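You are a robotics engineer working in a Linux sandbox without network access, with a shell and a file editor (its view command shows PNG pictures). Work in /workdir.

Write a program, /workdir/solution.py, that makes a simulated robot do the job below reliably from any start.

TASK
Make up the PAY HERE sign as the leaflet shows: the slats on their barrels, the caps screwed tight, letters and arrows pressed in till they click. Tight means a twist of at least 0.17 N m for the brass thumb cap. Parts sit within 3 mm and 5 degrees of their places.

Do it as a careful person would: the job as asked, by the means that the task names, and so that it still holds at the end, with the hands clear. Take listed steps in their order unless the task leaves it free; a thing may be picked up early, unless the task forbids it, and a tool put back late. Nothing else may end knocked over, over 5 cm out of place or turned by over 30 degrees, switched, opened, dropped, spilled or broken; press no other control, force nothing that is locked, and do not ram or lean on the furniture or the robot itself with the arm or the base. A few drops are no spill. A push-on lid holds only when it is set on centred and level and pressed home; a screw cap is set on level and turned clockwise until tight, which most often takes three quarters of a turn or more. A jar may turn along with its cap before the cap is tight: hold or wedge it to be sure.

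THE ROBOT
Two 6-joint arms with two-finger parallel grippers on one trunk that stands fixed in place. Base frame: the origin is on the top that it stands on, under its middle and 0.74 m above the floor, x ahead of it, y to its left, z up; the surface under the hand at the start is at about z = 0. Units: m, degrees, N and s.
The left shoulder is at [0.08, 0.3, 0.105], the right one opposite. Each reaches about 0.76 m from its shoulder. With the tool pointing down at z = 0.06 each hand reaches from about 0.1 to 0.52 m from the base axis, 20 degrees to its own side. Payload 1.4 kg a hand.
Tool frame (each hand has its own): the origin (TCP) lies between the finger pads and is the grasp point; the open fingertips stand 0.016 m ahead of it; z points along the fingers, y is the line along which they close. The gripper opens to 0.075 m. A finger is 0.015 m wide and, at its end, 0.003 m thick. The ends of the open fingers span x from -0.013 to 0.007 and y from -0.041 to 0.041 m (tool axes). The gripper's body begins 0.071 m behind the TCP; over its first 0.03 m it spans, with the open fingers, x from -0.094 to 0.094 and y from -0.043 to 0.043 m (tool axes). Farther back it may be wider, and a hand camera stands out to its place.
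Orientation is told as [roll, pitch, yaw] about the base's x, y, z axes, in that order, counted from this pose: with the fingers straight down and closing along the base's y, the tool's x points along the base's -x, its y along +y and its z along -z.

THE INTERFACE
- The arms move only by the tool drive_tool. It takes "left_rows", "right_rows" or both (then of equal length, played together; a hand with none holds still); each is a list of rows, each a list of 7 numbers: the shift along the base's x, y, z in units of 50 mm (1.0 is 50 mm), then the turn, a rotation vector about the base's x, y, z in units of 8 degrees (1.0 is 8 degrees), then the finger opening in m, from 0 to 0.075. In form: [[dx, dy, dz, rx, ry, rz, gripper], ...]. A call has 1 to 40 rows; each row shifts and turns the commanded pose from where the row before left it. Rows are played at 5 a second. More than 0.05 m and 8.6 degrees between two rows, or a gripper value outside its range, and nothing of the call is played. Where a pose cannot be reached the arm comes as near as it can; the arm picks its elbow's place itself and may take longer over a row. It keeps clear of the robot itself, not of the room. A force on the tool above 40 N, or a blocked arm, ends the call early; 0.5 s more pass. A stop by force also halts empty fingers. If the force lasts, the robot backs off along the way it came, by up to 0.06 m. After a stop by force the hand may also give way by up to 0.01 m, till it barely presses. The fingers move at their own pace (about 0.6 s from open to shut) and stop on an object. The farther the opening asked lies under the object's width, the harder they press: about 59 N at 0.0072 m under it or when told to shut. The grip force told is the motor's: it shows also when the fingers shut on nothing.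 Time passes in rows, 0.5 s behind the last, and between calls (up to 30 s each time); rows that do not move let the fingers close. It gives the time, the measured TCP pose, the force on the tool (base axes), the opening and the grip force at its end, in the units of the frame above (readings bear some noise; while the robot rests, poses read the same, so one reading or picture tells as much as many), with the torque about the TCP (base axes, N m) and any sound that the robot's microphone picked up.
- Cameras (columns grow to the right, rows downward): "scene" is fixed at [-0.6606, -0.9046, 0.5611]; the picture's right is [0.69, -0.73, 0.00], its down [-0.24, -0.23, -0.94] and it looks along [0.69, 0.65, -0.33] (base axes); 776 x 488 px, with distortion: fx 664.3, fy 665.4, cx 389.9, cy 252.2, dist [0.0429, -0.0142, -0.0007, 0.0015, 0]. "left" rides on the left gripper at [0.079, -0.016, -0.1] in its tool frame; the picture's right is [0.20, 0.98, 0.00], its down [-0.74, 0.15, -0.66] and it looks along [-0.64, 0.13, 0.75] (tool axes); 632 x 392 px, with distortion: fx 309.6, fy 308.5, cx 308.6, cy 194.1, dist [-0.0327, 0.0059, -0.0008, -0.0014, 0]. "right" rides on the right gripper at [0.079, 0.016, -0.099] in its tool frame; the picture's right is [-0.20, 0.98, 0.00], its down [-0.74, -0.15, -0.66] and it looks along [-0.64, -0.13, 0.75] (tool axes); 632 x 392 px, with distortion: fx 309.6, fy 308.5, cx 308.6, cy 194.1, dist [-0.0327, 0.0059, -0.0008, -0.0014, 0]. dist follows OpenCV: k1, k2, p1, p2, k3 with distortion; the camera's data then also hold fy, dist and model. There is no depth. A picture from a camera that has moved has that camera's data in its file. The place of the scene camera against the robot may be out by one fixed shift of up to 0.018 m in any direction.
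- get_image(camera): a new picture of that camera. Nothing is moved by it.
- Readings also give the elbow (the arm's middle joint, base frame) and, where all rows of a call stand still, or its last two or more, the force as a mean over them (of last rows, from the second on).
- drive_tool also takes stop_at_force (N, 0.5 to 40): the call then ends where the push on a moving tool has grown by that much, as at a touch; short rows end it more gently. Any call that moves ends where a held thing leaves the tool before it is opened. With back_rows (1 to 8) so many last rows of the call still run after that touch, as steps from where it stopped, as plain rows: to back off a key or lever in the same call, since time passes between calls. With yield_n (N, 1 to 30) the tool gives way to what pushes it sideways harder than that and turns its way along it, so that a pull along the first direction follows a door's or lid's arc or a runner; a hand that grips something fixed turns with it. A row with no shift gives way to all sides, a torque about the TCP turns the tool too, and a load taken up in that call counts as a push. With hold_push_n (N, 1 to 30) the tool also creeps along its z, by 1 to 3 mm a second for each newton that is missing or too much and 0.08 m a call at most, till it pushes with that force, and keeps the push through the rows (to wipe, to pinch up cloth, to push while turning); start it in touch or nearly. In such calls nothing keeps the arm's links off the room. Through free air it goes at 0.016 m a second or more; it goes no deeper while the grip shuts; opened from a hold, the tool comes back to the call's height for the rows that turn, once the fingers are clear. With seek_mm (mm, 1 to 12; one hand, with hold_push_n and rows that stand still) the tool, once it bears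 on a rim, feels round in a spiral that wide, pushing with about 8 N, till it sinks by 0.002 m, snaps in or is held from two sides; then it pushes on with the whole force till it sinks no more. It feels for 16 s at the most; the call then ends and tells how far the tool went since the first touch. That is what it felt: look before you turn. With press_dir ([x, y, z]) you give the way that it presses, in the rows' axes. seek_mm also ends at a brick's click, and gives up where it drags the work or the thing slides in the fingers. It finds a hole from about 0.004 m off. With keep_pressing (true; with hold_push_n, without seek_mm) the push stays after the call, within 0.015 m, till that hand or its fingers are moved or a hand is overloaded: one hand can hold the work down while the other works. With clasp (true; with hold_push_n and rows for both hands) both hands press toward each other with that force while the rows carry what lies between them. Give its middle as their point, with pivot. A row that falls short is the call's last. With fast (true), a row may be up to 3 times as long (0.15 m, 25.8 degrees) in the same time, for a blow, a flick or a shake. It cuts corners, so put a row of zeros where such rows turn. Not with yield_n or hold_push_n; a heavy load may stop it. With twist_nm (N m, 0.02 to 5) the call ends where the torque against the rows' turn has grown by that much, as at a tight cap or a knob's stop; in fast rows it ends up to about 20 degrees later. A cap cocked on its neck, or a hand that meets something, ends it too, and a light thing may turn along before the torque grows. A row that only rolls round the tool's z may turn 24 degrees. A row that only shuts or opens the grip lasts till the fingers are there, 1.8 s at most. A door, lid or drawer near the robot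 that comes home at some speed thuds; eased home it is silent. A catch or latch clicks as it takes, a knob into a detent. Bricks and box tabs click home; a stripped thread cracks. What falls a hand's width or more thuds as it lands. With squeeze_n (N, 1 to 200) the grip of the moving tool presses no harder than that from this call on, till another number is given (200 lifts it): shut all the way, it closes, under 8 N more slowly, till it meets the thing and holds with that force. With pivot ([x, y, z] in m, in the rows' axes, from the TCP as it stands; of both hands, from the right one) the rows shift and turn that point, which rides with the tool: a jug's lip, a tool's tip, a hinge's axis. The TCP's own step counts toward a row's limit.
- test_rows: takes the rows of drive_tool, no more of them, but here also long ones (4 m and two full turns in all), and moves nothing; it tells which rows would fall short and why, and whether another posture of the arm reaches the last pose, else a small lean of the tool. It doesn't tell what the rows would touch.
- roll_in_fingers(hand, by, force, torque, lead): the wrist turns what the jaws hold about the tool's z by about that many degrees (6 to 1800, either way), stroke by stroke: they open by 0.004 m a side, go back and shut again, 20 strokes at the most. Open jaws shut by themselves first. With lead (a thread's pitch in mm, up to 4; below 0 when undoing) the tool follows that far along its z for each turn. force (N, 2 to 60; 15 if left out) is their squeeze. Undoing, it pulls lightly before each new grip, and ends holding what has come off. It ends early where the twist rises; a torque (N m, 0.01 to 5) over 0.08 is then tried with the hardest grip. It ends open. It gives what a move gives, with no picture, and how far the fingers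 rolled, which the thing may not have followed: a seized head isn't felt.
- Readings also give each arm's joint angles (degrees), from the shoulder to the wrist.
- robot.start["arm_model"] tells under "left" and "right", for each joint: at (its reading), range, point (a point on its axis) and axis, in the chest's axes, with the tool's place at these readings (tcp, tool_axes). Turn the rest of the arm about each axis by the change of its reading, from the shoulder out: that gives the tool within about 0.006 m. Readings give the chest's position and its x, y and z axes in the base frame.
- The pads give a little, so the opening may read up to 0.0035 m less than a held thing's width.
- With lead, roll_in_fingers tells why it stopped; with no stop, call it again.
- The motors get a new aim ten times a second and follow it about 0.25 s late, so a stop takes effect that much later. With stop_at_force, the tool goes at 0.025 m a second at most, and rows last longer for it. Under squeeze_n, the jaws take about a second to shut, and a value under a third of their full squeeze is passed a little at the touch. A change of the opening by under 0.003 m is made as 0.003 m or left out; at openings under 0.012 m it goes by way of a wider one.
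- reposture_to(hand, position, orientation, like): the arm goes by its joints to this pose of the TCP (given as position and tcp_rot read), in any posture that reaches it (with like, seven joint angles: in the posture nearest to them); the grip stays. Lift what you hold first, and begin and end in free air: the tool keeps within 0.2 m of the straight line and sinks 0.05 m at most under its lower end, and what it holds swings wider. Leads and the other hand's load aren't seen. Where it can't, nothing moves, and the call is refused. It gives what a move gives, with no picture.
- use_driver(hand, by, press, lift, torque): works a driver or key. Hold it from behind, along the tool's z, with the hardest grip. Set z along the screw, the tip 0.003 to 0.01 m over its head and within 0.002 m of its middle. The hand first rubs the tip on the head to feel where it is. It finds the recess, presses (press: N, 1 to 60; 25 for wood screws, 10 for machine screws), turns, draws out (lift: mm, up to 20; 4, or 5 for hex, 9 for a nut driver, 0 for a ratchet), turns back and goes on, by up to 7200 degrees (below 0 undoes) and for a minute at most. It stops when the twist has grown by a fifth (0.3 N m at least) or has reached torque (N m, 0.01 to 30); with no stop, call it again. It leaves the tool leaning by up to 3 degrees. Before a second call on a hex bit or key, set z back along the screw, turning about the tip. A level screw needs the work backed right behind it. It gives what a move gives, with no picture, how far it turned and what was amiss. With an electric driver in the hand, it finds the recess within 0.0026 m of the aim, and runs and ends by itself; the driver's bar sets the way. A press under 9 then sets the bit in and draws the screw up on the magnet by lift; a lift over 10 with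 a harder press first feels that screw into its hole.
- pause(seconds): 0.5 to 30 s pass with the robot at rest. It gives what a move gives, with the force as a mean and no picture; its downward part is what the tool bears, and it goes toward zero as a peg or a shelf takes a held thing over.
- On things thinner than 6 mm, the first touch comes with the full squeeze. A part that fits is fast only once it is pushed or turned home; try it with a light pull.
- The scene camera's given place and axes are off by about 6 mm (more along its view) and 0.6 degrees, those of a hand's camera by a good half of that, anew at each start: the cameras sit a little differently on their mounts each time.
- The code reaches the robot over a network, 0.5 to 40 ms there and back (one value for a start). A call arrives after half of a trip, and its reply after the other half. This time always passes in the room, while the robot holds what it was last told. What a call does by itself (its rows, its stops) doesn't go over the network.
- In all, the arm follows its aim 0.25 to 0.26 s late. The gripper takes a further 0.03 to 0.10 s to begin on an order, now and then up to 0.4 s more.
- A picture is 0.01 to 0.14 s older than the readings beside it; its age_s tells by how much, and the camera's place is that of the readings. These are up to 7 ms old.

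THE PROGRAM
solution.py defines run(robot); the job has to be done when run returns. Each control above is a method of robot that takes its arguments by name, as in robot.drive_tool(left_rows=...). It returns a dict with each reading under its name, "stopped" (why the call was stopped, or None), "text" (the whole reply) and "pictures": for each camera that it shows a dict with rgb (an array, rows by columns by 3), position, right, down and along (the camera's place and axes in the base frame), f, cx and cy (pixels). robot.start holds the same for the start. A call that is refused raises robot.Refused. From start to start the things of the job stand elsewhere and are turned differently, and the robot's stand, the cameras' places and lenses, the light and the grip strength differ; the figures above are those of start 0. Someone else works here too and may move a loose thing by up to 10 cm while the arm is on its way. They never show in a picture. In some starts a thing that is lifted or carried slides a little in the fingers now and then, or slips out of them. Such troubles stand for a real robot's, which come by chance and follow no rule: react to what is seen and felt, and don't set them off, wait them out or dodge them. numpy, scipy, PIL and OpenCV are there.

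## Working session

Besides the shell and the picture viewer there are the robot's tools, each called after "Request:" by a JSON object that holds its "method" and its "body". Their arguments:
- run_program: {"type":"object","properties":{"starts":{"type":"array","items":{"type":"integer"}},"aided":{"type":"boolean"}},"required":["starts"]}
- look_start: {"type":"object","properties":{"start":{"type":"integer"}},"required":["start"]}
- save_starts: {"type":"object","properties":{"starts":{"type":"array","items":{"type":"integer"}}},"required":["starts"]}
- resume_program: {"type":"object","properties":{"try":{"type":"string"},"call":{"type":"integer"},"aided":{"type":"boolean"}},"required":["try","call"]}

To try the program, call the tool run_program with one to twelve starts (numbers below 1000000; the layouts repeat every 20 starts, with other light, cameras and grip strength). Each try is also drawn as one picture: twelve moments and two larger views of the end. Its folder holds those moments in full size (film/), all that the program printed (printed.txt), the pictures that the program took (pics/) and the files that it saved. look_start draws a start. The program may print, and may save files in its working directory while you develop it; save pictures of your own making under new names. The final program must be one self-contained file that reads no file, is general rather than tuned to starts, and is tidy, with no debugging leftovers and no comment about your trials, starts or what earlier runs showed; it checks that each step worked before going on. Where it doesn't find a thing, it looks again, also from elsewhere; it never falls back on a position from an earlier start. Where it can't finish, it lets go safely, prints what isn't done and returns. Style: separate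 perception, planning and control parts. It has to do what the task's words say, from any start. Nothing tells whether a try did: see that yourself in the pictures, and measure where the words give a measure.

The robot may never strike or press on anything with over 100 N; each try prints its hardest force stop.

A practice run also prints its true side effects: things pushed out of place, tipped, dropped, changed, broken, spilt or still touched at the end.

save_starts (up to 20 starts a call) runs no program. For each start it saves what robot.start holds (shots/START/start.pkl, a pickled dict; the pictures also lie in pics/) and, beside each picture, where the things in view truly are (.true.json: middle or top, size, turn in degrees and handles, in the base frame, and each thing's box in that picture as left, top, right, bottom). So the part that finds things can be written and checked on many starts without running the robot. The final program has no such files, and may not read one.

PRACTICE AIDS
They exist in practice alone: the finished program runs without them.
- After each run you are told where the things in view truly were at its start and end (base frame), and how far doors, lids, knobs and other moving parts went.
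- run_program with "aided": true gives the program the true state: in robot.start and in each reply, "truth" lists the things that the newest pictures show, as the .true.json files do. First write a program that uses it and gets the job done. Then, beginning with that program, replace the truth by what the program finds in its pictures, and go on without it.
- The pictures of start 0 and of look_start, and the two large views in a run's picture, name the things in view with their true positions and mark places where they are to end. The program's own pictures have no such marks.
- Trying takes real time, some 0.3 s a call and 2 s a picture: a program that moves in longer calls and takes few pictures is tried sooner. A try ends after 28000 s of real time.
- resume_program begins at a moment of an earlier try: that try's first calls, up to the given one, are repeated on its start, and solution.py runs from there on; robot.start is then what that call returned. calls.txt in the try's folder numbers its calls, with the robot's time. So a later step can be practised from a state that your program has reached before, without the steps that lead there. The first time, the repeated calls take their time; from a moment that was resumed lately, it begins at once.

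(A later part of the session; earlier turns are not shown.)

```bash
cd /workdir; sed -n 1,235p src/60_planning.py
```

```text
# =====================================================================
# Planning: grasps, places to set a part down, and ways through the air
# =====================================================================

# Where a part can be pinched: x, y (mm), the direction away from the camera (degrees), width (mm), cost.
PINCHES = {
    "E": [(-1, 0, 0, 44, 0), (-1, 0, 180, 44, 0), (-1.5, 0, 90, 25.8, 0.5), (-1.5, 0, -90, 25.8, 0.5)],
    "H": [(0, 0, 90, 32.6, 0), (0, 0, -90, 32.6, 0), (11, 0, 0, 44, 0.5), (-11, 0, 180, 44, 0.5)],
    "P": [(-9, 0, 0, 44, 0), (-9, 0, 180, 44, 0), (0, 8, 90, 32, 0.7), (0, 8, -90, 32, 0.7)],
    "R": [(-10, 0, 0, 44, 0), (-10, 0, 180, 44, 0), (-0.7, 8.5, 90, 32.2, 0.7), (-0.7, 8.5, -90, 32.2, 0.7)],
    "A": [(6.5, 0, 0, 44, 0), (-6.5, 0, 180, 44, 0)],
    "Y": [(0, -12, -90, 10.3, 0.5), (6, 0, 0, 44, 0), (-6, 0, 180, 44, 0)],
    "arrow": [(0, 9, 90, 12.4, 0), (0, 0, 0, 44, 1), (0, 0, 180, 44, 1)],
    "barrel": [(0, 0, heading, 20, 0) for heading in range(0, 360, 15)],
    "cap": [(0, 0, heading, 25, 0) for heading in range(0, 360, 15)],
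    **{slat: [(0, 0, 0, 56, 0), (0, 0, 180, 56, 0)] for slat in SLATS},
}
# Pinches that are good enough to fetch a part, but not to fit it.
ROUGH_PINCHES = {
    "A": [(1.6 * s, -16.6, heading * s, 36.7, 1) for s in (-1, 1) for heading in (73, -107)],
    "Y": [(0, -17, 90, 10.3, 1)],
    "arrow": [(0, 15, -90, 12.4, 1)] + [(7 * s, -9.8, heading * s, 26.3, 1) for s in (-1, 1) for heading in (130, -50)],
    **{slat: [(x, 0, heading, 56, abs(x) / 12) for x in (-50, -25, 25, 50) for heading in (0, 180)] for slat in SLATS},
}
# The free ends of the letters' strokes, which take little room to pinch: x, y (mm), outward direction (degrees), width (mm).
STROKE_ENDS = {
    "A": [(13.3, -20.5, -73.5, 10.3), (-13.3, -20.5, -106.5, 10.3)],
    "Y": [(11.2, 18.7, 61, 9.8), (-11.2, 18.7, 119, 9.8)],
    "H": [(11.1 * s, 17 * t, 90 * t, 10.4) for s in (-1, 1) for t in (-1, 1)],
    "P": [(-10.8, -17, -90, 10.4)],
}
PINCH_DEPTH = {"barrel": 0.013, "cap": 0.0105}
LIFT = 0.022
REGRASP_COST = 9.0
STRAIGHTEST_ELBOW = 28 * DEG
PARKED = np.array([55, -5, 115, 75, 0, 0]) * DEG
SURVEY = np.array([(swing, 6, 99, 81, -40, -75) for swing in (65, 35, 5, -20, -45)] + [(-40, 0, 100, 78, 0, 0)]
                  + [(swing, 4, 101, 81, 40, 85) for swing in (-70, -45, -20, 5, 30, 58)]) * DEG
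LOOKOUTS = np.array([(swing, *reach, sway, roll) for swing in range(-100, 101, 20)
                     for reach in ((-14, 114, 80), (4, 98, 80), (22, 78, 83), (40, 54, 85))
                     for sway in (-35, 0, 35) for roll in (-110, -55, 0, 55, 110)]) * DEG


def mirrored(hand, q):
    return q * (SIDE[hand], 1, 1, 1, SIDE[hand], SIDE[hand])


@dataclass(eq=False)
class Grasp:
    offset: np.ndarray   # the tool in the part's axes
    width: float
    opening: float
    tilt: float          # about the line along which the fingers close
    cost: float
    square: bool         # whether the pads lie flat on the part from the first
    settled: np.ndarray  # the offset once the squeeze has turned the part flat to the pads
    laid: np.ndarray     # how the part is to stand over a resting place as it is let go
    rest: np.ndarray     # and how it then comes to rest


@dataclass(eq=False)
class Carry:
    """One trip of a part, to its slot or to a place from where it is easier to take."""
    cost: float
    hand: str
    grasp: Grasp
    goal: np.ndarray
    final: bool


def pinch_grasp(kind, pinch, tilt, lean=0, askew=0, square=True):
    """The grasp with the tool tilted in its fingers' plane, leaning across it and turned askew; None if too shallow."""
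    x, y, heading, width, cost = pinch
    cost += abs(tilt) / 8 + (tilt / 20) ** 2 + abs(lean) / 5 + (lean / 12) ** 2 + abs(askew) / 8
    tilt, lean, askew, width = tilt * DEG, lean * DEG, askew * DEG, width * MM
    opening = min(MAX_OPENING, round(width + (0.012 if lean else 0.014) + 0.012 * abs(askew), 3))
    slope = width / 2 * abs(np.tan(lean))
    depth = min(PINCH_DEPTH.get(kind, 0.009) + slope, HEIGHT[kind] - 0.001 - (opening / 2 + 0.002) * abs(np.sin(lean)))
    depth -= 0.005 * abs(np.sin(tilt))
    if depth + 0.004 * abs(np.sin(tilt)) - slope < 0.003:
        return None
    offset, settled = (pose(rz(heading * DEG + share * askew) @ rx(share * lean) @ ry(-tilt) @ DOWN,
                            (x * MM, y * MM, -depth))
                       @ pose(None, (0, 0, -FINGERTIP)) for share in (1, 0))
    return Grasp(offset, width, opening, tilt, cost, square
                 and not (lean or askew), settled, laid(kind, (0, 0, -1)), stances(kind)[0])


@functools.lru_cache(maxsize=None)
def grasps(kind):
    return [pinch_grasp(kind, pinch, tilt) for pinch in PINCHES[kind] for tilt in (0, 10, 20, 30, 38, -12, -24)]


def goes_round(kind, grasp):
    """Whether the open fingertips find room beside the part."""
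    line = np.vstack([np.linspace(*edge[:2], 12) for edge in (FINGER_OUTER, FINGER_FRONT, FINGER_BACK)])
    points = apply(grasp.offset, np.vstack([finger_points(line, side, grasp.opening) for side in (-1, 1)])) / MM
    return all(cv2.pointPolygonTest(np.float32(footprint(kind) / MM), (x, y), True) < -1 for x, y, z in points if z < 1)


@functools.lru_cache(maxsize=None)
def rough_grasps(kind):
    pinches = [(pinch, True) for pinch in PINCHES[kind]] + [(pinch, False) for pinch in ROUGH_PINCHES.get(kind, ())]
    ways = list(itertools.product((0, 10, 20, 30, 38, -12, -24, -32, -39), (0,) if kind in SLATS else range(-35, 36, 7),
                                  (0, -14, 14) if kind in LETTERS else (0,)))
    wide = list(filter(None, (pinch_grasp(kind, pinch, *way, square) for pinch, square in pinches for way in ways)))
    narrow = [replace(grasp, opening=round(grasp.width + 0.006, 3), cost=grasp.cost + 3)
              for grasp in wide if grasp.square]
    ends = [pinch_grasp(kind, (x, y, outward + back, width, 3), tilt, lean, square=False)
            for x, y, outward, width in STROKE_ENDS.get(kind, ())
            for back in (0, 180) for tilt, lean, askew in ways if abs(lean) < 25 and not askew]
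    ends = [replace(grasp, opening=round(grasp.width + 0.009, 3)) for grasp in ends if grasp]
    return wide + narrow + [grasp for grasp in ends if goes_round(kind, grasp)]


@functools.lru_cache(maxsize=None)
def slanting_grasps(kind):
    """Grasps across a part's sides from any direction, on points of its outline that lie about opposite each other."""
    ring = footprint(kind)
    outline = np.vstack([np.linspace(a, b, 12) for a, b in zip(ring, np.roll(ring, -1, axis=0))])
    options = []
    for heading, level in itertools.product(np.arange(0, 360, 7.5) * DEG, (0,) if kind in BRASS else np.arange(-20, 21, 4) * MM):
        along, across = (outline @ rz(heading)[:2, :2]).T
        along, across = along[along < level + 0.008], across[along < level + 0.008]
        if along.min(initial=1) > level - 0.002:
            continue
        miss = sum(np.abs(along[np.abs(across - end) < 0.0006] - level).min() for end in (across.min(), across.max()))
        width, middle = np.ptp(across), pose(rz(heading)) @ pose(None, (level, (across.min() + across.max()) / 2, middle_of(kind)[2]))
        if miss < 0.3 * width and width < 0.056:
            cost = 20 * miss / width + 100 * norm(middle[:3, 3] - middle_of(kind))
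            for slant, reach, roll in itertools.product(np.arange(0, 181, 5) * DEG, (0.0, 0.003, 0.006), (0, np.pi)):
                offset = middle @ pose(ry(-slant) @ DOWN @ rz(roll)) @ pose(None, (0, 0, reach - FINGERTIP))
                options.append(Grasp(offset, width, round(width / 0.002) * 0.002 + 0.015, slant, cost + 3 - 500 * reach,
                                     False, offset, None, None))
    return options


def awkwardness(options, T):
    """For each grasp, what it costs to have the hand on a part that lies as T on a bare top at the height 0."""
    tools = T @ np.array([grasp.offset for grasp in options])
    cost, openings = np.full(len(options), np.inf), np.array([grasp.opening for grasp in options])
    tilt, lean = np.arccos(np.clip(-tools[:, 2, 2], -1,
                                   1)) / DEG, np.abs(np.arcsin(np.clip(tools[:, 2, 1], -1, 1))) / DEG
    for opening in np.unique(openings):
        chosen = (openings == opening) & (tilt < 55) & (lean < 26)
        room = apply(tools[chosen],
                     np.vstack([gripper_points(hand, opening) for hand in HANDS]))[..., 2].min(axis=1, initial=1)
        cost[chosen] = np.where(room > 0.0015, 6 * np.exp(-np.abs(room) / 0.002), np.inf)
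    return cost + (tilt / 25) ** 3 + lean / 5 + (lean / 12) ** 2


def next_stances(kind, down):
    """Where a toppled part may be turned to: its downward direction as it is let go, its rest, and a cost for what is left to do."""
    def direction(azimuth, tilt):
        return rz(azimuth) @ ry(-tilt * DEG) @ (0, 0, -1)

    azimuth = np.arctan2(down[1], down[0])
    if overturn(laid(kind, down)) == 1:
        short = 21 if kind == "barrel" else 32
        return [(direction(azimuth, abs(end - share * short)), stances(kind)[0], 3 * share)
                for share in (0.5, 0.75, 1) for end in (0, 180)[:1 + (kind == "barrel")]]
    edges = [-T[2, :3]
             for T in stances(kind) if abs(T[2, 2]) < 0.1 and kind in LETTERS and steadiness(kind, T) > 14 * DEG]
    azimuths = [np.arctan2(y, x) for x, y, _ in edges] or np.arange(0, 360, 15) * DEG
    return [(direction(azimuth, 90 + short), laid(kind, direction(azimuth, 90)), short / 2)
            for azimuth in azimuths for short in (3, 9)]


def turning_grasps(kind, T, stay):
    """The grasps that turn a part that has toppled into the pose T toward upright; with stay, also those that only move it."""
    down, options = -T[2, :3], slanting_grasps(kind)
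    present = laid(kind, down)
    taking = awkwardness(options, present)
    options, taking = list(itertools.compress(options, np.isfinite(taking))), taking[np.isfinite(taking)]
    result = []
    for aim, rest, extra in next_stances(kind, down) + [(down, present, 1.5 * REGRASP_COST)] * stay:
        release = laid(kind, aim)
        costs = taking + awkwardness(options, release) + extra + [grasp.cost for grasp in options] if options else []
        result += [replace(options[k], cost=costs[k], laid=release, rest=rest)
                   for k in np.argsort(costs)[:120] if np.isfinite(costs[k])]
    return sorted(result, key=lambda grasp: grasp.cost)


def pokes(spot):
    """The ways to set a corner of the shut fingertips on this spot of a part's top."""
    options = []
    for heading, (tilt, cost) in itertools.product(range(0, 360, 15), ((9, 0), (18, 1), (-9, 1.5), (27, 3))):
        offset = (pose(rz(heading * DEG) @ ry(-tilt * DEG) @ DOWN, (*spot, 0))
                  @ pose(None, (-FINGER_CORNER * np.sign(tilt), 0, -FINGERTIP)))
        options.append(Grasp(offset, 0, 0, tilt * DEG, cost, True, offset, None, None))
    return options


@functools.lru_cache(maxsize=None)
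def gripper_points(hand, opening):
    """Points on the outside of the gripper, its camera and the wrist, in the tool's axes."""
    flank = np.linspace(FINGER_OUTER[:2], np.array([(-5.6, 2, 15.8), (-28, 6, -13)]) * MM, 4)[1:]
    root = np.array([(8, 21, -38), (-30, 21, -37), (-66, 19, -35), (-70, 0, -35), (-94, 10, -71)]) * MM
    edges = [FINGER_OUTER, FINGER_FRONT, FINGER_BACK, root, *flank]
    line = np.vstack([np.linspace(a, b, 5)[:-1] for edge in edges for a, b in zip(edge, edge[1:])])
    cube = np.array(list(itertools.product((-1, 0, 1), (-1, 0, 1), (-1, 1))))
    body = [(x, y, z)
            for x in (-0.094, -0.06, -0.025, 0.012) for y in (-0.05, -0.017, 0.017, 0.05) for z in (-0.071, -0.11)
            if z > -0.1 or abs(y) > 0.04]
    wrist = [(x, y, z) for x in (-0.085, -0.005) for y in (-0.04, 0.04) for z in (-0.16, -0.22)]
    return np.vstack([finger_points(line, -1, opening), finger_points(line, 1, opening), body, wrist,
                      CAMERA_MOUNT[hand][:3, 3] + (0.006, 0, -0.006) + 0.02 * cube])


def skin(kind):
    """Points all over a slat's underside, or all round a small part."""
    if kind in SLATS:
        return np.array([(x, y, -HEIGHT[kind]) for x in np.linspace(-0.15, 0.15, 21) for y in (-0.028, 0, 0.028)])
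    return np.vstack([at_height(np.vstack([footprint(kind), (0, 0)]), z) for z in (0, -HEIGHT[kind])])


class Obstacles:
    """The bench's height map, grown by a few margins."""
    CORE, TIGHT, NEAR, WIDE = -0.002, 0.002, 0.006, 0.014

    def __init__(self, heights):
        self.grown = {margin: (cv2.dilate
                               if margin > 0 else cv2.erode)(heights, disc(2 * abs(margin) / FINE.pace + 1.5))
                      for margin in (self.CORE, self.TIGHT, self.NEAR, self.WIDE)}

    def room(self, points, margin):
        """The least height of a cloud of points, or of each of many, over the grown map."""
        return np.min(points[..., 2] - FINE.value(self.grown[margin], points), axis=-1)

    def crowding(self, points):
        core, tight = (np.clip(-self.room(points, margin), 0, 0.02) for margin in (self.CORE, self.TIGHT))
        return ((core > 0) * 35 + core * 2500 + (tight > 0) * 7 + tight * 300
                + (self.room(points, self.NEAR) < -0.001) * 2.0 + (self.room(points, self.WIDE) < -0.001) * 0.7)
```

```bash
cd /workdir; sed -n 236,460p src/60_planning.py
```

```text
class Planner:
    def __init__(self, world):
        self.world, self.estimator = world, world.estimator
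        self.failures = []          # tool poses that did not work, with their hands
        self.detours = Counter()    # how often a kind of part was set down since one was last fitted

    def slack(self, hand, T):
        """How far the joints stay from their limits at these tool poses; negative if out of reach."""
        q, (low, high) = self.estimator.joints(hand, T), self.estimator.limits(hand)
        return np.minimum(np.minimum(q - low, high - q).min(axis=-1), (q[..., 2] - STRAIGHTEST_ELBOW) / 3)

    def visit_cost(self, hand, poses, options, obstacles, rise=LIFT):
        """For each of a part's poses and each grasp, the cost of bringing the tool there from above."""
        tools = poses[:, None] @ np.array([grasp.offset for grasp in options])
        slack = np.minimum(self.slack(hand, tools), self.slack(hand, raised(tools, rise)))
        cost = np.where(slack > 1.5 * DEG, 2 * np.exp(-slack / (5 * DEG)), np.inf)
        openings = np.array([grasp.opening for grasp in options])
        for opening in np.unique(openings):
            chosen = np.isfinite(cost) & (openings == opening)
            if chosen.any():
                low = tools[chosen]
                room = np.minimum(*(body_room(hand, self.estimator.joints(hand, T), opening)
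                                    for T in (low, raised(low, rise))))
                cost[chosen] += np.where(room > -0.004, 6 * np.exp(-np.maximum(room, -0.004) / 0.005), np.inf)
                cost[chosen] += obstacles.crowding(apply(low, gripper_points(hand, opening)))
        for failed in (T for other, T in self.failures if other == hand):
            alike = np.einsum("...ij,ij", tools[..., :3, :3], failed[:3, :3]) > 1 + 2 * np.cos(22 * DEG)
            cost += 5 * (alike & (norm(tools[..., :3, 3] - failed[:3, 3]) < 0.02))
        return cost

    def allows(self, hand, tools, opening, obstacles, margin=Obstacles.TIGHT, room=0.0, load=()):
        """Whether the tool can have these poses without meeting anything."""
        points = np.vstack([gripper_points(hand, opening), *load])
        return ((self.slack(hand, tools) > 1.5 * DEG) & (obstacles.room(apply(tools, points), margin) > room)
                & (body_room(hand, self.estimator.joints(hand, tools), opening, load) > 0.003))

    def taking_cost(self, hand, poses, options, obstacles):
        return self.visit_cost(hand, poses, options, obstacles) + [grasp.cost for grasp in options]

    def fitting_cost(self, hand, slot, obstacles):
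        """The poses in which a part fills its slot, and for each of them and each grasp the cost of fitting it."""
        turns = np.arange(0, 360, 15) if slot.kind in BRASS else (0, 180) if slot.kind == "H" else (0,)
        seats = self.world.place_of(slot) @ pose(rz(np.array(turns) * DEG))
        cost = self.visit_cost(hand, seats, grasps(slot.kind), obstacles, LEAD_IN[slot.kind] + 0.008)
        if slot.kind == "cap":   # leave room for a first stroke
            cost = cost + np.minimum(np.roll(cost, 7, axis=0), 3)
        tilts = np.abs([grasp.tilt for grasp in grasps(slot.kind)])
        return seats, cost + np.where(tilts > (0 if slot.kind == "cap" else 21 * DEG), np.inf, tilts / (4 * DEG))

    def resting_places(self, kind, obstacles):
        """Poses on the free, level tops between the arms, over which a part can be set down."""
        poses = []
        for x, y in itertools.product(np.arange(0.09, 0.47, 0.02), np.arange(-0.44, 0.45, 0.02)):
            floor = self.world.floor(x, y)[0]
            if kind in SLATS or (floor == 0 and abs(y) < 0.3 or abs(floor - PLATE_SIZE[2]) < 0.002) and (
                    obstacles.room(at_height(circle(0.018 if kind in BRASS else 0.028, 12, (x, y)), floor),
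                                   obstacles.NEAR) > -0.002
                    and obstacles.room(np.array([[x, y, floor]]), obstacles.WIDE) > -0.002):
                poses += [flat(x, y, floor, yaw * DEG) for yaw in range(0, 360, 15 if kind in SLATS else 30)]
        poses = np.array(poses).reshape(-1, 4, 4)
        if kind in SLATS:
            underside = apply(raised(poses, HEIGHT[kind]), skin(kind))
            level = np.abs(FINE.value(obstacles.grown[obstacles.TIGHT], underside) - underside[..., 2]) < 0.002
            poses = poses[(obstacles.room(underside, obstacles.NEAR) > -0.002) & level[:, 15:48].all(axis=1)]
        return poses

    def direct_carry(self, part, slot, obstacles):
        options, plans = grasps(part.kind), []
        for hand in HANDS:
            seats, cost = self.fitting_cost(hand, slot, obstacles)
            cost = cost + self.taking_cost(hand, part.pose[None], options, obstacles) + (np.inf
                                                                                         if overturn(part.pose) else 0)
            seat, k = np.unravel_index(np.argmin(cost), cost.shape)
            plans.append(Carry(cost[seat, k], hand, options[k], seats[seat], True))
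        return min(plans, key=lambda plan: plan.cost)

    def onward_cost(self, part, places, rest, slot, obstacles):
        """For each place, what it costs to go on from there with a part that has come to this rest."""
        if overturn(rest):
            options = turning_grasps(part.kind, rest, stay=False)[:60:2]
            same, costs = 1, [self.taking_cost(hand, places @ rest, options, obstacles)
                              if options else np.full((len(places), 1), np.inf)
                              for hand in HANDS]
        else:
            same = 12 if slot.kind in BRASS else 1   # a round part's turn makes no difference
            costs = [self.taking_cost(hand, places[::same] @ rest, grasps(slot.kind), obstacles)
                     + self.fitting_cost(hand, slot, obstacles)[1].min(axis=0) for hand in HANDS]
        distance = norm(places[:, :2, 3] - self.world.place_of(slot)[:2, 3])
        return (np.minimum(np.repeat(np.min(costs, axis=(0, 2)), same), 30 + 50 * distance)
                + 2 * norm(places[:, :2, 3] - part.pose[:2, 3]))

    def laying_cost(self, hand, places, options, obstacles):
        """For each place and each grasp, the cost of setting the part down there."""
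        return self.visit_cost(hand, places,
                               [replace(grasp, offset=grasp.laid @ grasp.settled) for grasp in options], obstacles)

    def staged_carry(self, part, slot, obstacles):
        """The best trip to a resting place on the way to the slot."""
        places = self.resting_places(part.kind, obstacles)
        choice = turning_grasps(part.kind, part.pose, stay=True) if overturn(part.pose) else rough_grasps(part.kind)
        plans, onward = [Carry(np.inf, None, None, None, False)], {}
        for hand in HANDS if len(places) and choice else ():
            taking = self.taking_cost(hand, part.pose[None], choice, obstacles)[0]
            best = [k for k in np.argsort(taking)[:10] if np.isfinite(taking[k])]
            for k in best:
                grasp = choice[k]
                if grasp.rest.tobytes() not in onward:
                    onward[grasp.rest.tobytes()] = self.onward_cost(part, places, grasp.rest, slot, obstacles)
                cost = taking[k] + self.laying_cost(hand, places, [grasp], obstacles)[:,
                                                                                      0] + onward[grasp.rest.tobytes()]
                plans.append(Carry(cost.min() + REGRASP_COST * (1 + self.detours[part.kind] / 2), hand, grasp,
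                                   places[np.argmin(cost)], False))
        return min(plans, key=lambda plan: plan.cost)

    def resting_place(self, hand, part, grasp, slot):
        """Where to set down a part that is held with this grasp; for want of a free place, where it was."""
        obstacles = Obstacles(self.world.heights())
        places = self.resting_places(part.kind, obstacles)
        if len(places):
            cost = self.laying_cost(hand, places, [grasp], obstacles)[:, 0] + self.onward_cost(part, places, grasp.rest,
                                                                                               slot, obstacles)
            if np.isfinite(cost.min()):
                return places[np.argmin(cost)]
        return part.pose @ inv(grasp.laid)

    def next_carry(self, slots):
        """The easiest trip of any part toward any of these slots, as part, slot and carry; None if there is none."""
        world, stock, plans = self.world, self.world.stock(), []
        begun = {world.slot_under(part): part for part in stock if world.slot_under(part) in slots}
        for part in stock:
            fitting = [slot for slot in slots if slot.kind == part.kind and (begun.get(slot) is part or not begun)]
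            obstacles = Obstacles(world.heights(without=part)) if fitting else None
            for slot in fitting:
                carry = self.direct_carry(part, slot, obstacles)
                in_the_way = any(other is not part and gap(other.pose, carry.goal) < 0.03 for other in world.loose)
                plans.append((carry.cost + 2 * gap(part.pose, carry.goal) + 30 * in_the_way, part, slot, carry))
        if plans and not begun and min(plan[0] for plan in plans) > REGRASP_COST:
            for part, slot in {part: slot for _, part, slot, _ in plans}.items():
                carry = self.staged_carry(part, slot, Obstacles(world.heights(without=part)))
                plans.append((carry.cost, part, slot, carry))
        plans = [plan for plan in plans if np.isfinite(plan[0])]
        return min(plans, key=lambda plan: plan[0])[1:] if plans else None

    def poke(self, slot, spot, hand_in_use, near):
        """The hand and its pose in the slot's axes for pressing on this spot; best like the pose near."""
        seat, obstacles, options = raised(self.world.place_of(slot),
                                          0.004), Obstacles(self.world.heights()), pokes(spot)
        turns = norm(turn_vector(np.array([(seat @ option.offset)[:3, :3] @ near[:3, :3].T for option in options])))
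        cost = np.array([self.taking_cost(hand, seat[None], options, obstacles)[0]
                         + (turns / (20 * DEG) if hand == hand_in_use else 8)
                         for hand in HANDS])
        side, k = np.unravel_index(np.argmin(cost), cost.shape)
        return HANDS[side], options[k].offset

    def stroke(self, hand, seat, grasp):
        """The least and the greatest angle to which a cap can be turned from the pose seat with this grasp."""
        angles = np.arange(-250, 251, 5) * DEG
        free = self.allows(hand, seat @ pose(rz(angles)) @ grasp.offset, grasp.opening, Obstacles(self.world.heights()))
        return (np.max(angles[~free & (angles < 0)], initial=angles[0]) + 7 * DEG,
                np.min(angles[~free & (angles > 0)], initial=angles[-1]) - 7 * DEG)

    def next_lookout(self, hand_in_use):
        """The hand and the joint readings from which most is to be found; None if all has been looked at."""
        obstacles, best = Obstacles(self.world.heights()), (1.5, None)
        for hand in HANDS:
            view = self.world.last_view[hand]
            tools, cover = self.estimator.tool(hand, LOOKOUTS, 0), view.cover(grow=15)
            free = self.allows(hand, tools, 0.03, obstacles, obstacles.WIDE,
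                               0.05) & (tools[:, 1, 3] * SIDE[hand] > -0.1)
            for q, tool in zip(LOOKOUTS[free], tools[free]):
                gain = self.world.doubt @ clearness(view, tool @ view.mount, cover) * (1
                                                                                       if hand == hand_in_use else 0.7)
                best = max(best, (gain, (hand, q)), key=lambda choice: choice[0])
        return best[1]

    def reachable_above(self, hand, T, rise, opening, load):
        """A pose over T, drawn back toward the arm's base as far as the joints ask."""
        inward = (BASE[hand] - T[:3, 3]) * (1, 1, 0)
        inward /= norm(inward)
        poses = np.array([pose(turn(np.cross((0, 0, 1), inward) * lean) @ T[:3, :3],
                               T[:3, 3] + rise * (inward * back + (0, 0, 1)))
                          for lean, back in itertools.product(np.arange(0, 31, 3) * DEG, (0, 0.3, 0.6, -0.4))])
        free = self.allows(hand, poses, round(opening, 3), Obstacles(self.world.heights()), Obstacles.NEAR, 0.005, load)
        return poses[np.argmax(free)] if free.any() else raised(T, min(rise, LIFT))

    def route(self, hand, start, goal, opening, load=()):
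        """Joint readings to pass through, so that the hand and the points of its load stay clear on the way."""
        obstacles = Obstacles(self.world.heights())
        points = np.vstack([gripper_points(hand, round(opening, 2)), *load])

        def drawn_in(q, share, swung, aside):
            return q + share * (np.r_[q[0] * (1 - swung) + aside * DEG, np.array([-8, 108, 80]) * DEG, q[4:]] - q)

        @functools.lru_cache(maxsize=None)
        def room(a, b):
            q = np.linspace(a, b, int(np.abs(np.subtract(a, b)).max() / (2 * DEG)) + 2)
            reached = apply(self.estimator.tool(hand, q, 0), points)
            return np.stack([obstacles.room(reached, obstacles.WIDE), obstacles.room(reached, obstacles.TIGHT),
                             body_room(hand, q, opening, load)], axis=-1)

        ends = [(share, 0, 0) for share in (0, 0.15, 0.3, 0.5, 0.75, 1)] + [(share, 0.6, 0) for share in (0.3, 0.6, 1)]
        ends += [(share, 0, aside) for share in (0.55, 0.9) for aside in (-28, -14, 14, 28)]
        best = (-np.inf, [goal])
        for up, down in sorted(itertools.product(ends, ends), key=lambda pair: np.abs(pair).sum()):
            way = list(dict.fromkeys(map(tuple, (start, drawn_in(start, *up), drawn_in(goal, *down), goal))))
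            if len(way) < 2:
                break
            rooms = np.concatenate([room(a, b) for a, b in zip(way, way[1:])])
            growth = np.array([0.003, 0.003, 0.001]) * (np.arange(len(rooms))[:, None] - 1)
            wanted = np.minimum((0.016, 0.016, 0.012), np.minimum(rooms[0] + growth, rooms[-1] + growth[::-1]))
            spare = np.sum(np.clip((rooms - wanted).min(axis=0), -0.05, 0) * (0.2, 1, 1))
            if spare > best[0] + 0.0005:
                best = (spare, [np.array(q) for q in way[1:]])
            if spare >= 0:
                break
        log('route', hand, 'spare', best[0] * 1000) if -1 < best[0] < 0 else None  #D
        return best[1]
```

```bash
cd /workdir; cat src/70_arms.py src/80_skills.py
```

```text
# =====================================================================
# Control: moving an arm
# =====================================================================

ROW_SHIFT, ROW_TURN = 0.05, 8 * DEG
STIFFNESS = 750.0   # N for each metre that the command lies beyond what the tool touches
OUT_OF_REACH = "out of reach"


class Setback(Exception):
    """A step did not work; the bench has to be looked at again."""


class Arm:
    """One arm. Poses given to it and told by it are true ones, as the estimator has them."""

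    def __init__(self, robot, hand, estimator):
        self.robot, self.hand, self.estimator = robot, hand, estimator
        self.lag, self.q = 0.0, None
        self.note(robot.start)
        self.origin = self.read   # what the tool would read if nothing held it back
        self.asked_opening = min(self.opening, MAX_OPENING)
        self.clicked = False

    def note(self, reply):
        roll, pitch, yaw = np.array(reply[f"{self.hand}_tcp_rot"]) * DEG
        self.read = pose(rz(yaw) @ ry(pitch) @ rx(roll) @ DOWN, reply[f"{self.hand}_position"])
        self.opening = reply[f"{self.hand}_width"]
        self.force = np.array(reply[f"{self.hand}_ft_force"])
        self.moment = np.array(reply[f"{self.hand}_moment"])
        self.follow(inverse(self.hand, self.read))
        return reply

    def follow(self, q):
        """Keeps track of the side of its play that the base joint is on."""
        if self.q is not None:
            self.lag = float(np.clip(self.lag + (q[0] - self.q[0]) / USUAL_PLAY, -1, 1))
        self.q = q

    @property
    def pose(self):
        return self.estimator.tool(self.hand, self.q, self.lag)

    def picture(self):
        view = View(self.hand, self.robot.get_image(camera=self.hand)["pictures"][self.hand], self.opening, self.lag)
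        self.q = view.q
        return view

    def drive(self, path, opening=None, hold=0, pushing=False, **options):
        """Plays a list of poses, given as they will read, and tells why it was stopped, if it was.

        The soft arm rests a little off its command. In free air the next move makes up for that; when it is
        pushing against something, it does not."""
        if opening is not None:
            self.asked_opening = float(np.clip(opening, 0, MAX_OPENING))
        rows, last = [], self.origin
        for T in path:
            shift, rotation = T[:3, 3] - last[:3, 3], turn_vector(T[:3, :3] @ last[:3, :3].T)
            count = int(max(norm(shift) / ROW_SHIFT, norm(rotation) / ROW_TURN) * 1.02) + 1
            rows += [[*map(float, np.r_[shift / ROW_SHIFT, rotation / ROW_TURN] / count), self.asked_opening]] * count
            last = T
        rows += [[0, 0, 0, 0, 0, 0, self.asked_opening]] * hold
        for first in range(0, len(rows), 40):
            reply = self.note(self.robot.drive_tool(**{f"{self.hand}_rows": rows[first:first + 40]}, **options))
            self.clicked |= "snap" in reply.get("heard", "")
            stopped = reply["stopped"] or (OUT_OF_REACH if OUT_OF_REACH in reply["text"] else None)
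            log('    SAID', said(reply)) if said(reply) else None  #D
            if stopped:
                break
        self.origin = last if pushing and not stopped else self.read
        if stopped and "left the tool" in stopped:
            raise Setback("the part slipped out of the fingers")
        return stopped

    def swing(self, *goals, opening=None, pace=0.04):
        """Goes through joint readings, each leg a straight line in the joints' space."""
        path, start = [], self.q
        for goal in goals:
            probes = [forward(self.hand, q) for q in np.linspace(start, goal, 9)]
            steps = np.array([difference(a, b) for a, b in zip(probes, probes[1:])])
            count = int(8 * max(norm(steps[:, :3]).max() / pace, norm(steps[:, 3:]).max() / ROW_TURN * 1.05)) + 1
            path += [forward(self.hand, q) for q in np.linspace(start, goal, count + 1)[1:]]
            start = goal
        return self.drive(path, opening, hold=1)

    def reading_for(self, T):
        """The pose that the tool will read when it truly has the pose T, as far as the joints allow."""
        q = self.estimator.joints(self.hand, T, self.lag)
        lag = np.clip(self.lag + (q[0] - self.q[0]) / (2 * USUAL_PLAY), -1, 1)
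        q = self.estimator.joints(self.hand, T, lag)
        return forward(self.hand, np.clip(q, *self.estimator.limits(self.hand)))

    def go(self, *goals, pace=0.015, opening=None, hold=1, **options):
        """Goes through these poses in straight lines, by at most pace a row."""
        path, start = [], self.pose @ inv(self.read) @ self.origin
        for goal in goals:
            way = difference(start, goal)
            count = int(max(norm(way[:3]) / pace, norm(way[3:]) / (7 * DEG))) + 1
            path += [self.reading_for(blend(start, goal, k / count)) for k in range(1, count + 1)]
            start = goal
        return self.drive(path, opening, hold, **options)

    def settle(self, T, within=0.0008, tries=3):
        """Makes up for what the last move fell short of the pose T, unless something holds the tool back."""
        for _ in range(tries):
            before = self.pose
            miss = difference(before, T)
            held_back = self.force @ (T - before)[:3, 3] < -0.035   # N m, such as 5 N over 7 mm
            if held_back or norm(miss[:3]) < within and norm(miss[3:]) < 1.0 * DEG or self.go(T):
                break
            stalled = norm(miss[:3]) > 0.003 and norm((self.pose - before)[:3, 3]) < 0.25 * norm(miss[:3])
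            if stalled or norm(self.force) > 12:
                log('    stalled', mm(difference(self.pose, T)), self.force)  #D
                self.origin = moved(self.read, 2 * (self.reading_for(T) - self.read)[:3, 3])
                break
        if norm((T - self.pose)[:3, 3]) > 0.0055:
            raise Setback("something is in the way")

    def press(self, force):
        """Creeps straight down till the tool pushes with this force."""
        self.drive([], hold=18, hold_push_n=force, press_dir=[0, 0, -1])
        self.origin = raised(self.read, -max(0.0, self.force[2]) / STIFFNESS)

    def ease(self):
        """Takes the joints off their stops."""
        low, high = self.estimator.limits(self.hand)
        log('    EASE', self.q / DEG)  #D
        self.drive([forward(self.hand, np.clip(self.q, low + 5 * DEG, high - 5 * DEG))], hold=1)

    def draw_up(self, height):
        """Goes straight up by this much, however hard the tool was pushing."""
        goal = raised(self.pose, height)
        for _ in range(4):
            if self.go(goal, pace=0.008) == OUT_OF_REACH:
                self.ease()
            if goal[2, 3] - self.pose[2, 3] < 0.5 * height or self.force[2] < -10:
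                break

    def grip(self, opening):
        self.drive([], opening, hold=1, pushing=self.origin is not self.read)


# =====================================================================
# Control: looking, travelling, taking and setting down
# =====================================================================

@dataclass(eq=False)
class Hold:
    """A part in the fingers, and the slot that it is meant for."""
    arm: Arm
    part: Part
    slot: Slot
    grasp: Grasp
    inside: np.ndarray   # the part in the tool's axes
    anchor: np.ndarray   # the same, as it was when it last came to rest between the pads
    threaded: bool = False

    @property
    def pose(self):
        return self.arm.pose @ self.inside

    @property
    def gripped(self):
        return self.arm.opening > min(0.6 * self.grasp.width, 0.015)

    def tool_for(self, T):
        return T @ inv(self.inside)


class Handler:
    """Moves one arm at a time, with the other one parked."""

    def __init__(self, robot):
        self.world = World()
        self.planner = Planner(self.world)
        self.arms = {hand: Arm(robot, hand, self.world.estimator) for hand in HANDS}
        self.arm, self.hold = self.arms["left"], None
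        self.attempt = None   # the tool pose that is being tried

    # ----- travelling

    def use(self, hand):
        if hand != self.arm.hand:
            self.park()
            self.arm = self.arms[hand]
        return self.arm

    def park(self):
        if norm(self.arm.q - mirrored(self.arm.hand, PARKED)) > 5 * DEG:
            self.travel(mirrored(self.arm.hand, PARKED))

    @property
    def load(self):
        """Points on what the fingers hold, in the tool's axes."""
        return apply(self.hold.inside, skin(self.hold.part.kind)) if self.hold else ()

    def travel(self, goal, opening=None):
        """Goes through free air to a pose or to joint readings."""
        arm = self.arm
        q = goal if goal.ndim == 1 else inverse(arm.hand, arm.reading_for(goal))
        for _ in range(2):
            way = self.planner.route(arm.hand, arm.q, q, max(arm.opening, opening or 0), self.load)
            stopped = arm.swing(*way, opening=opening)
            if not stopped or np.abs(arm.q - q).max() < 6 * DEG:
                return
            if stopped != OUT_OF_REACH:
                break
            arm.ease()
        raise Setback("the way was blocked")

    def above(self, T, height, opening=None):
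        return self.planner.reachable_above(self.arm.hand, T, height, opening or self.arm.opening, self.load)

    def rise(self, height):
        """Draws the hand straight up at first, as far as the arm allows, and then clear."""
        arm = self.arm
        straight = max([0.005] + [z for z in (0.01, 0.015) if self.planner.slack(arm.hand, raised(arm.pose, z)) > 0])
        arm.draw_up(straight)
        arm.go(self.above(raised(arm.pose, -straight), height), pace=0.012)

    # ----- looking

    def look(self):
        view = self.arm.picture()
        self.world.take_in(view, [apply(self.hold.inside, corners(self.hold.part.kind))] if self.hold else [])
        return view

    def survey(self):
        views = []
        for hand, arm in self.arms.items():
            arm.swing(mirrored(hand, PARKED), opening=0)
        for hand, arm in self.arms.items():
            for q in SURVEY:
                arm.swing(mirrored(hand, q))
                views.append(arm.picture())
            arm.swing(mirrored(hand, PARKED))
        self.world.set_out(views)

    def search(self):
        """Looks from one place after another while something is missing and may yet be found."""
        world, views = self.world, []
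        while world.missing() and (lookout := self.planner.next_lookout(self.arm.hand)):
            log('SEARCH', world.missing(), lookout[0], lookout[1] / DEG, 'doubt', world.doubt.sum())  #D
            self.use(lookout[0])
            self.travel(lookout[1])
            if self.arm.opening > 0.015:
                self.arm.grip(0.012)
            views.append(self.look())
            for slat in world.astray & set(SLATS):
                world.find_slat(views[-1], slat)
            if "plate" in world.astray:
                world.find_plate(views)
            world.spot_parts(views[-1])

    def relocate(self, part):
        if not self.world.find_again(self.look(), part):
            raise Setback(f"the {part.kind} is not where it was")

    def feel(self):
        """Measures how the part sits in the fingers, and where the hand is."""
        hold = self.hold
        view = self.look()
        found = hold.gripped and ((hold.inside, False) if overturn(hold.part.pose) else
                                  in_fingers(view, hold.part.kind, hold.inside, hold.anchor, hold.grasp.square))
        if not found:
            raise Setback(f"the {hold.part.kind} does not sit in the fingers as it should")
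        log('  feel', hold.part.kind, mm(difference(PAD_MIDDLE, found[0] @ inv(hold.inside) @ PAD_MIDDLE)), 'SLID' if found[1] else '', 'w', self.arm.opening * 1000)  #D
        log_fit(view, hold.part.kind, inv(view.mount) @ found[0])  #D
        hold.inside, slid = found
        if slid:
            hold.anchor = hold.inside

    # ----- taking and setting down

    def pinch(self, part, slot, grasp):
        """Comes down round a part and shuts the fingers on it."""
        def before(height):
            """The tool's pose so high over the grasp, with the part still midway between the fingers' planes."""
            across = (part.pose @ grasp.settled)[:3, 1]
            return moved(part.pose @ grasp.offset, height * ((0, 0, 1) - across * across[2]) / (1 - across[2] ** 2))

        arm, self.attempt = self.arm, before(0)
        clear = max(0.019, part.body[:, 2].max() - apply(self.attempt, (0, 0, FINGERTIP))[2]
                    + 0.006 * (part.kind not in SLATS))
        self.travel(self.above(self.attempt, clear + 0.031, grasp.opening), grasp.opening)
        self.relocate(part)
        arm.go(before(clear))
        self.relocate(part)
        goal = before(0)
        arm.settle(before(clear - 0.003))
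        arm.go(goal, pace=0.006)
        arm.settle(goal)
        log('  at grasp', mm(difference(goal, arm.pose)), 'F', arm.force)  #D
        miss = difference(arm.pose, goal)[:3]
        if norm(miss[:2]) > 0.004 or abs(miss[2]) > 0.005:
            raise Setback(f"the fingers did not get round the {part.kind}")
        arm.grip(0)
        log('  gripped', arm.opening * 1000, 'of', grasp.width * 1000, mm(difference(goal, arm.pose)), 'F', arm.force)  #D
        if not -0.005 < arm.opening - grasp.width < (0.003 if grasp.square else 0.01):
            raise Setback(f"the {part.kind} is not in the fingers")
        inside = moved(inv(grasp.settled), miss * (1, 0, 1))
        self.world.remove(part)
        self.hold = Hold(arm, part, slot, grasp, inside, inside)

    def lift(self):
        self.arm.draw_up(LIFT)
        self.feel()

    def release(self, T):
        """Lets go of the part, which should then have the pose T, and draws the hand back."""
        hold, self.hold = self.hold, None
        hold.part.pose, hold.part.quality = T, 0.9
        self.world.add(hold.part)
        self.arm.grip(hold.grasp.opening)
        self.rise(0.045 if hold.part.kind == "barrel" else 0.035)

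    def set_down(self):
        """Puts the part where it can best be taken for its slot."""
        arm, hold, kind = self.arm, self.hold, self.hold.part.kind
        site = self.planner.resting_place(arm.hand, hold.part, replace(hold.grasp, settled=inv(hold.inside)), hold.slot)
        place = site @ hold.grasp.laid
        log('  set down at', mm(place))  #D
        self.attempt = hold.tool_for(place)
        self.travel(hold.tool_for(raised(place, LIFT)))
        with contextlib.suppress(Setback):
            self.feel()
        if not hold.gripped:
            raise Setback(f"the {kind} slipped out of the fingers")
        arm.go(hold.tool_for(raised(place, 0.004)), pace=0.006)
        arm.settle(hold.tool_for(raised(place, 0.004)), 0.0015)
        arm.go(hold.tool_for(raised(place, -0.003)), pace=0.003, pushing=True)
        log('  down', mm(difference(place, hold.pose)), 'F', arm.force)  #D
        reached = hold.pose @ inv(hold.grasp.laid)
        self.release(flat(*reached[:2, 3], site[2, 3], yaw_of(reached)) @ hold.grasp.rest)
        self.relocate(hold.part)

    def recover(self):
        """Gets the hand empty and into free air after a setback."""
        hold = self.hold
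        if self.attempt is not None and (not hold or hold.gripped):
            self.planner.failures.append((self.arm.hand, self.attempt))
        self.attempt = None
        if hold and not hold.gripped:
            self.world.mislay(hold.part, hold.pose[:3, 3])
            self.hold = None
        elif hold and hold.threaded:
            return self.release(hold.part.pose)
        if not self.hold and self.arm.asked_opening == 0:
            self.arm.grip(self.arm.opening + 0.012)
        self.rise(0.045)
        if self.hold:
            self.set_down()
```

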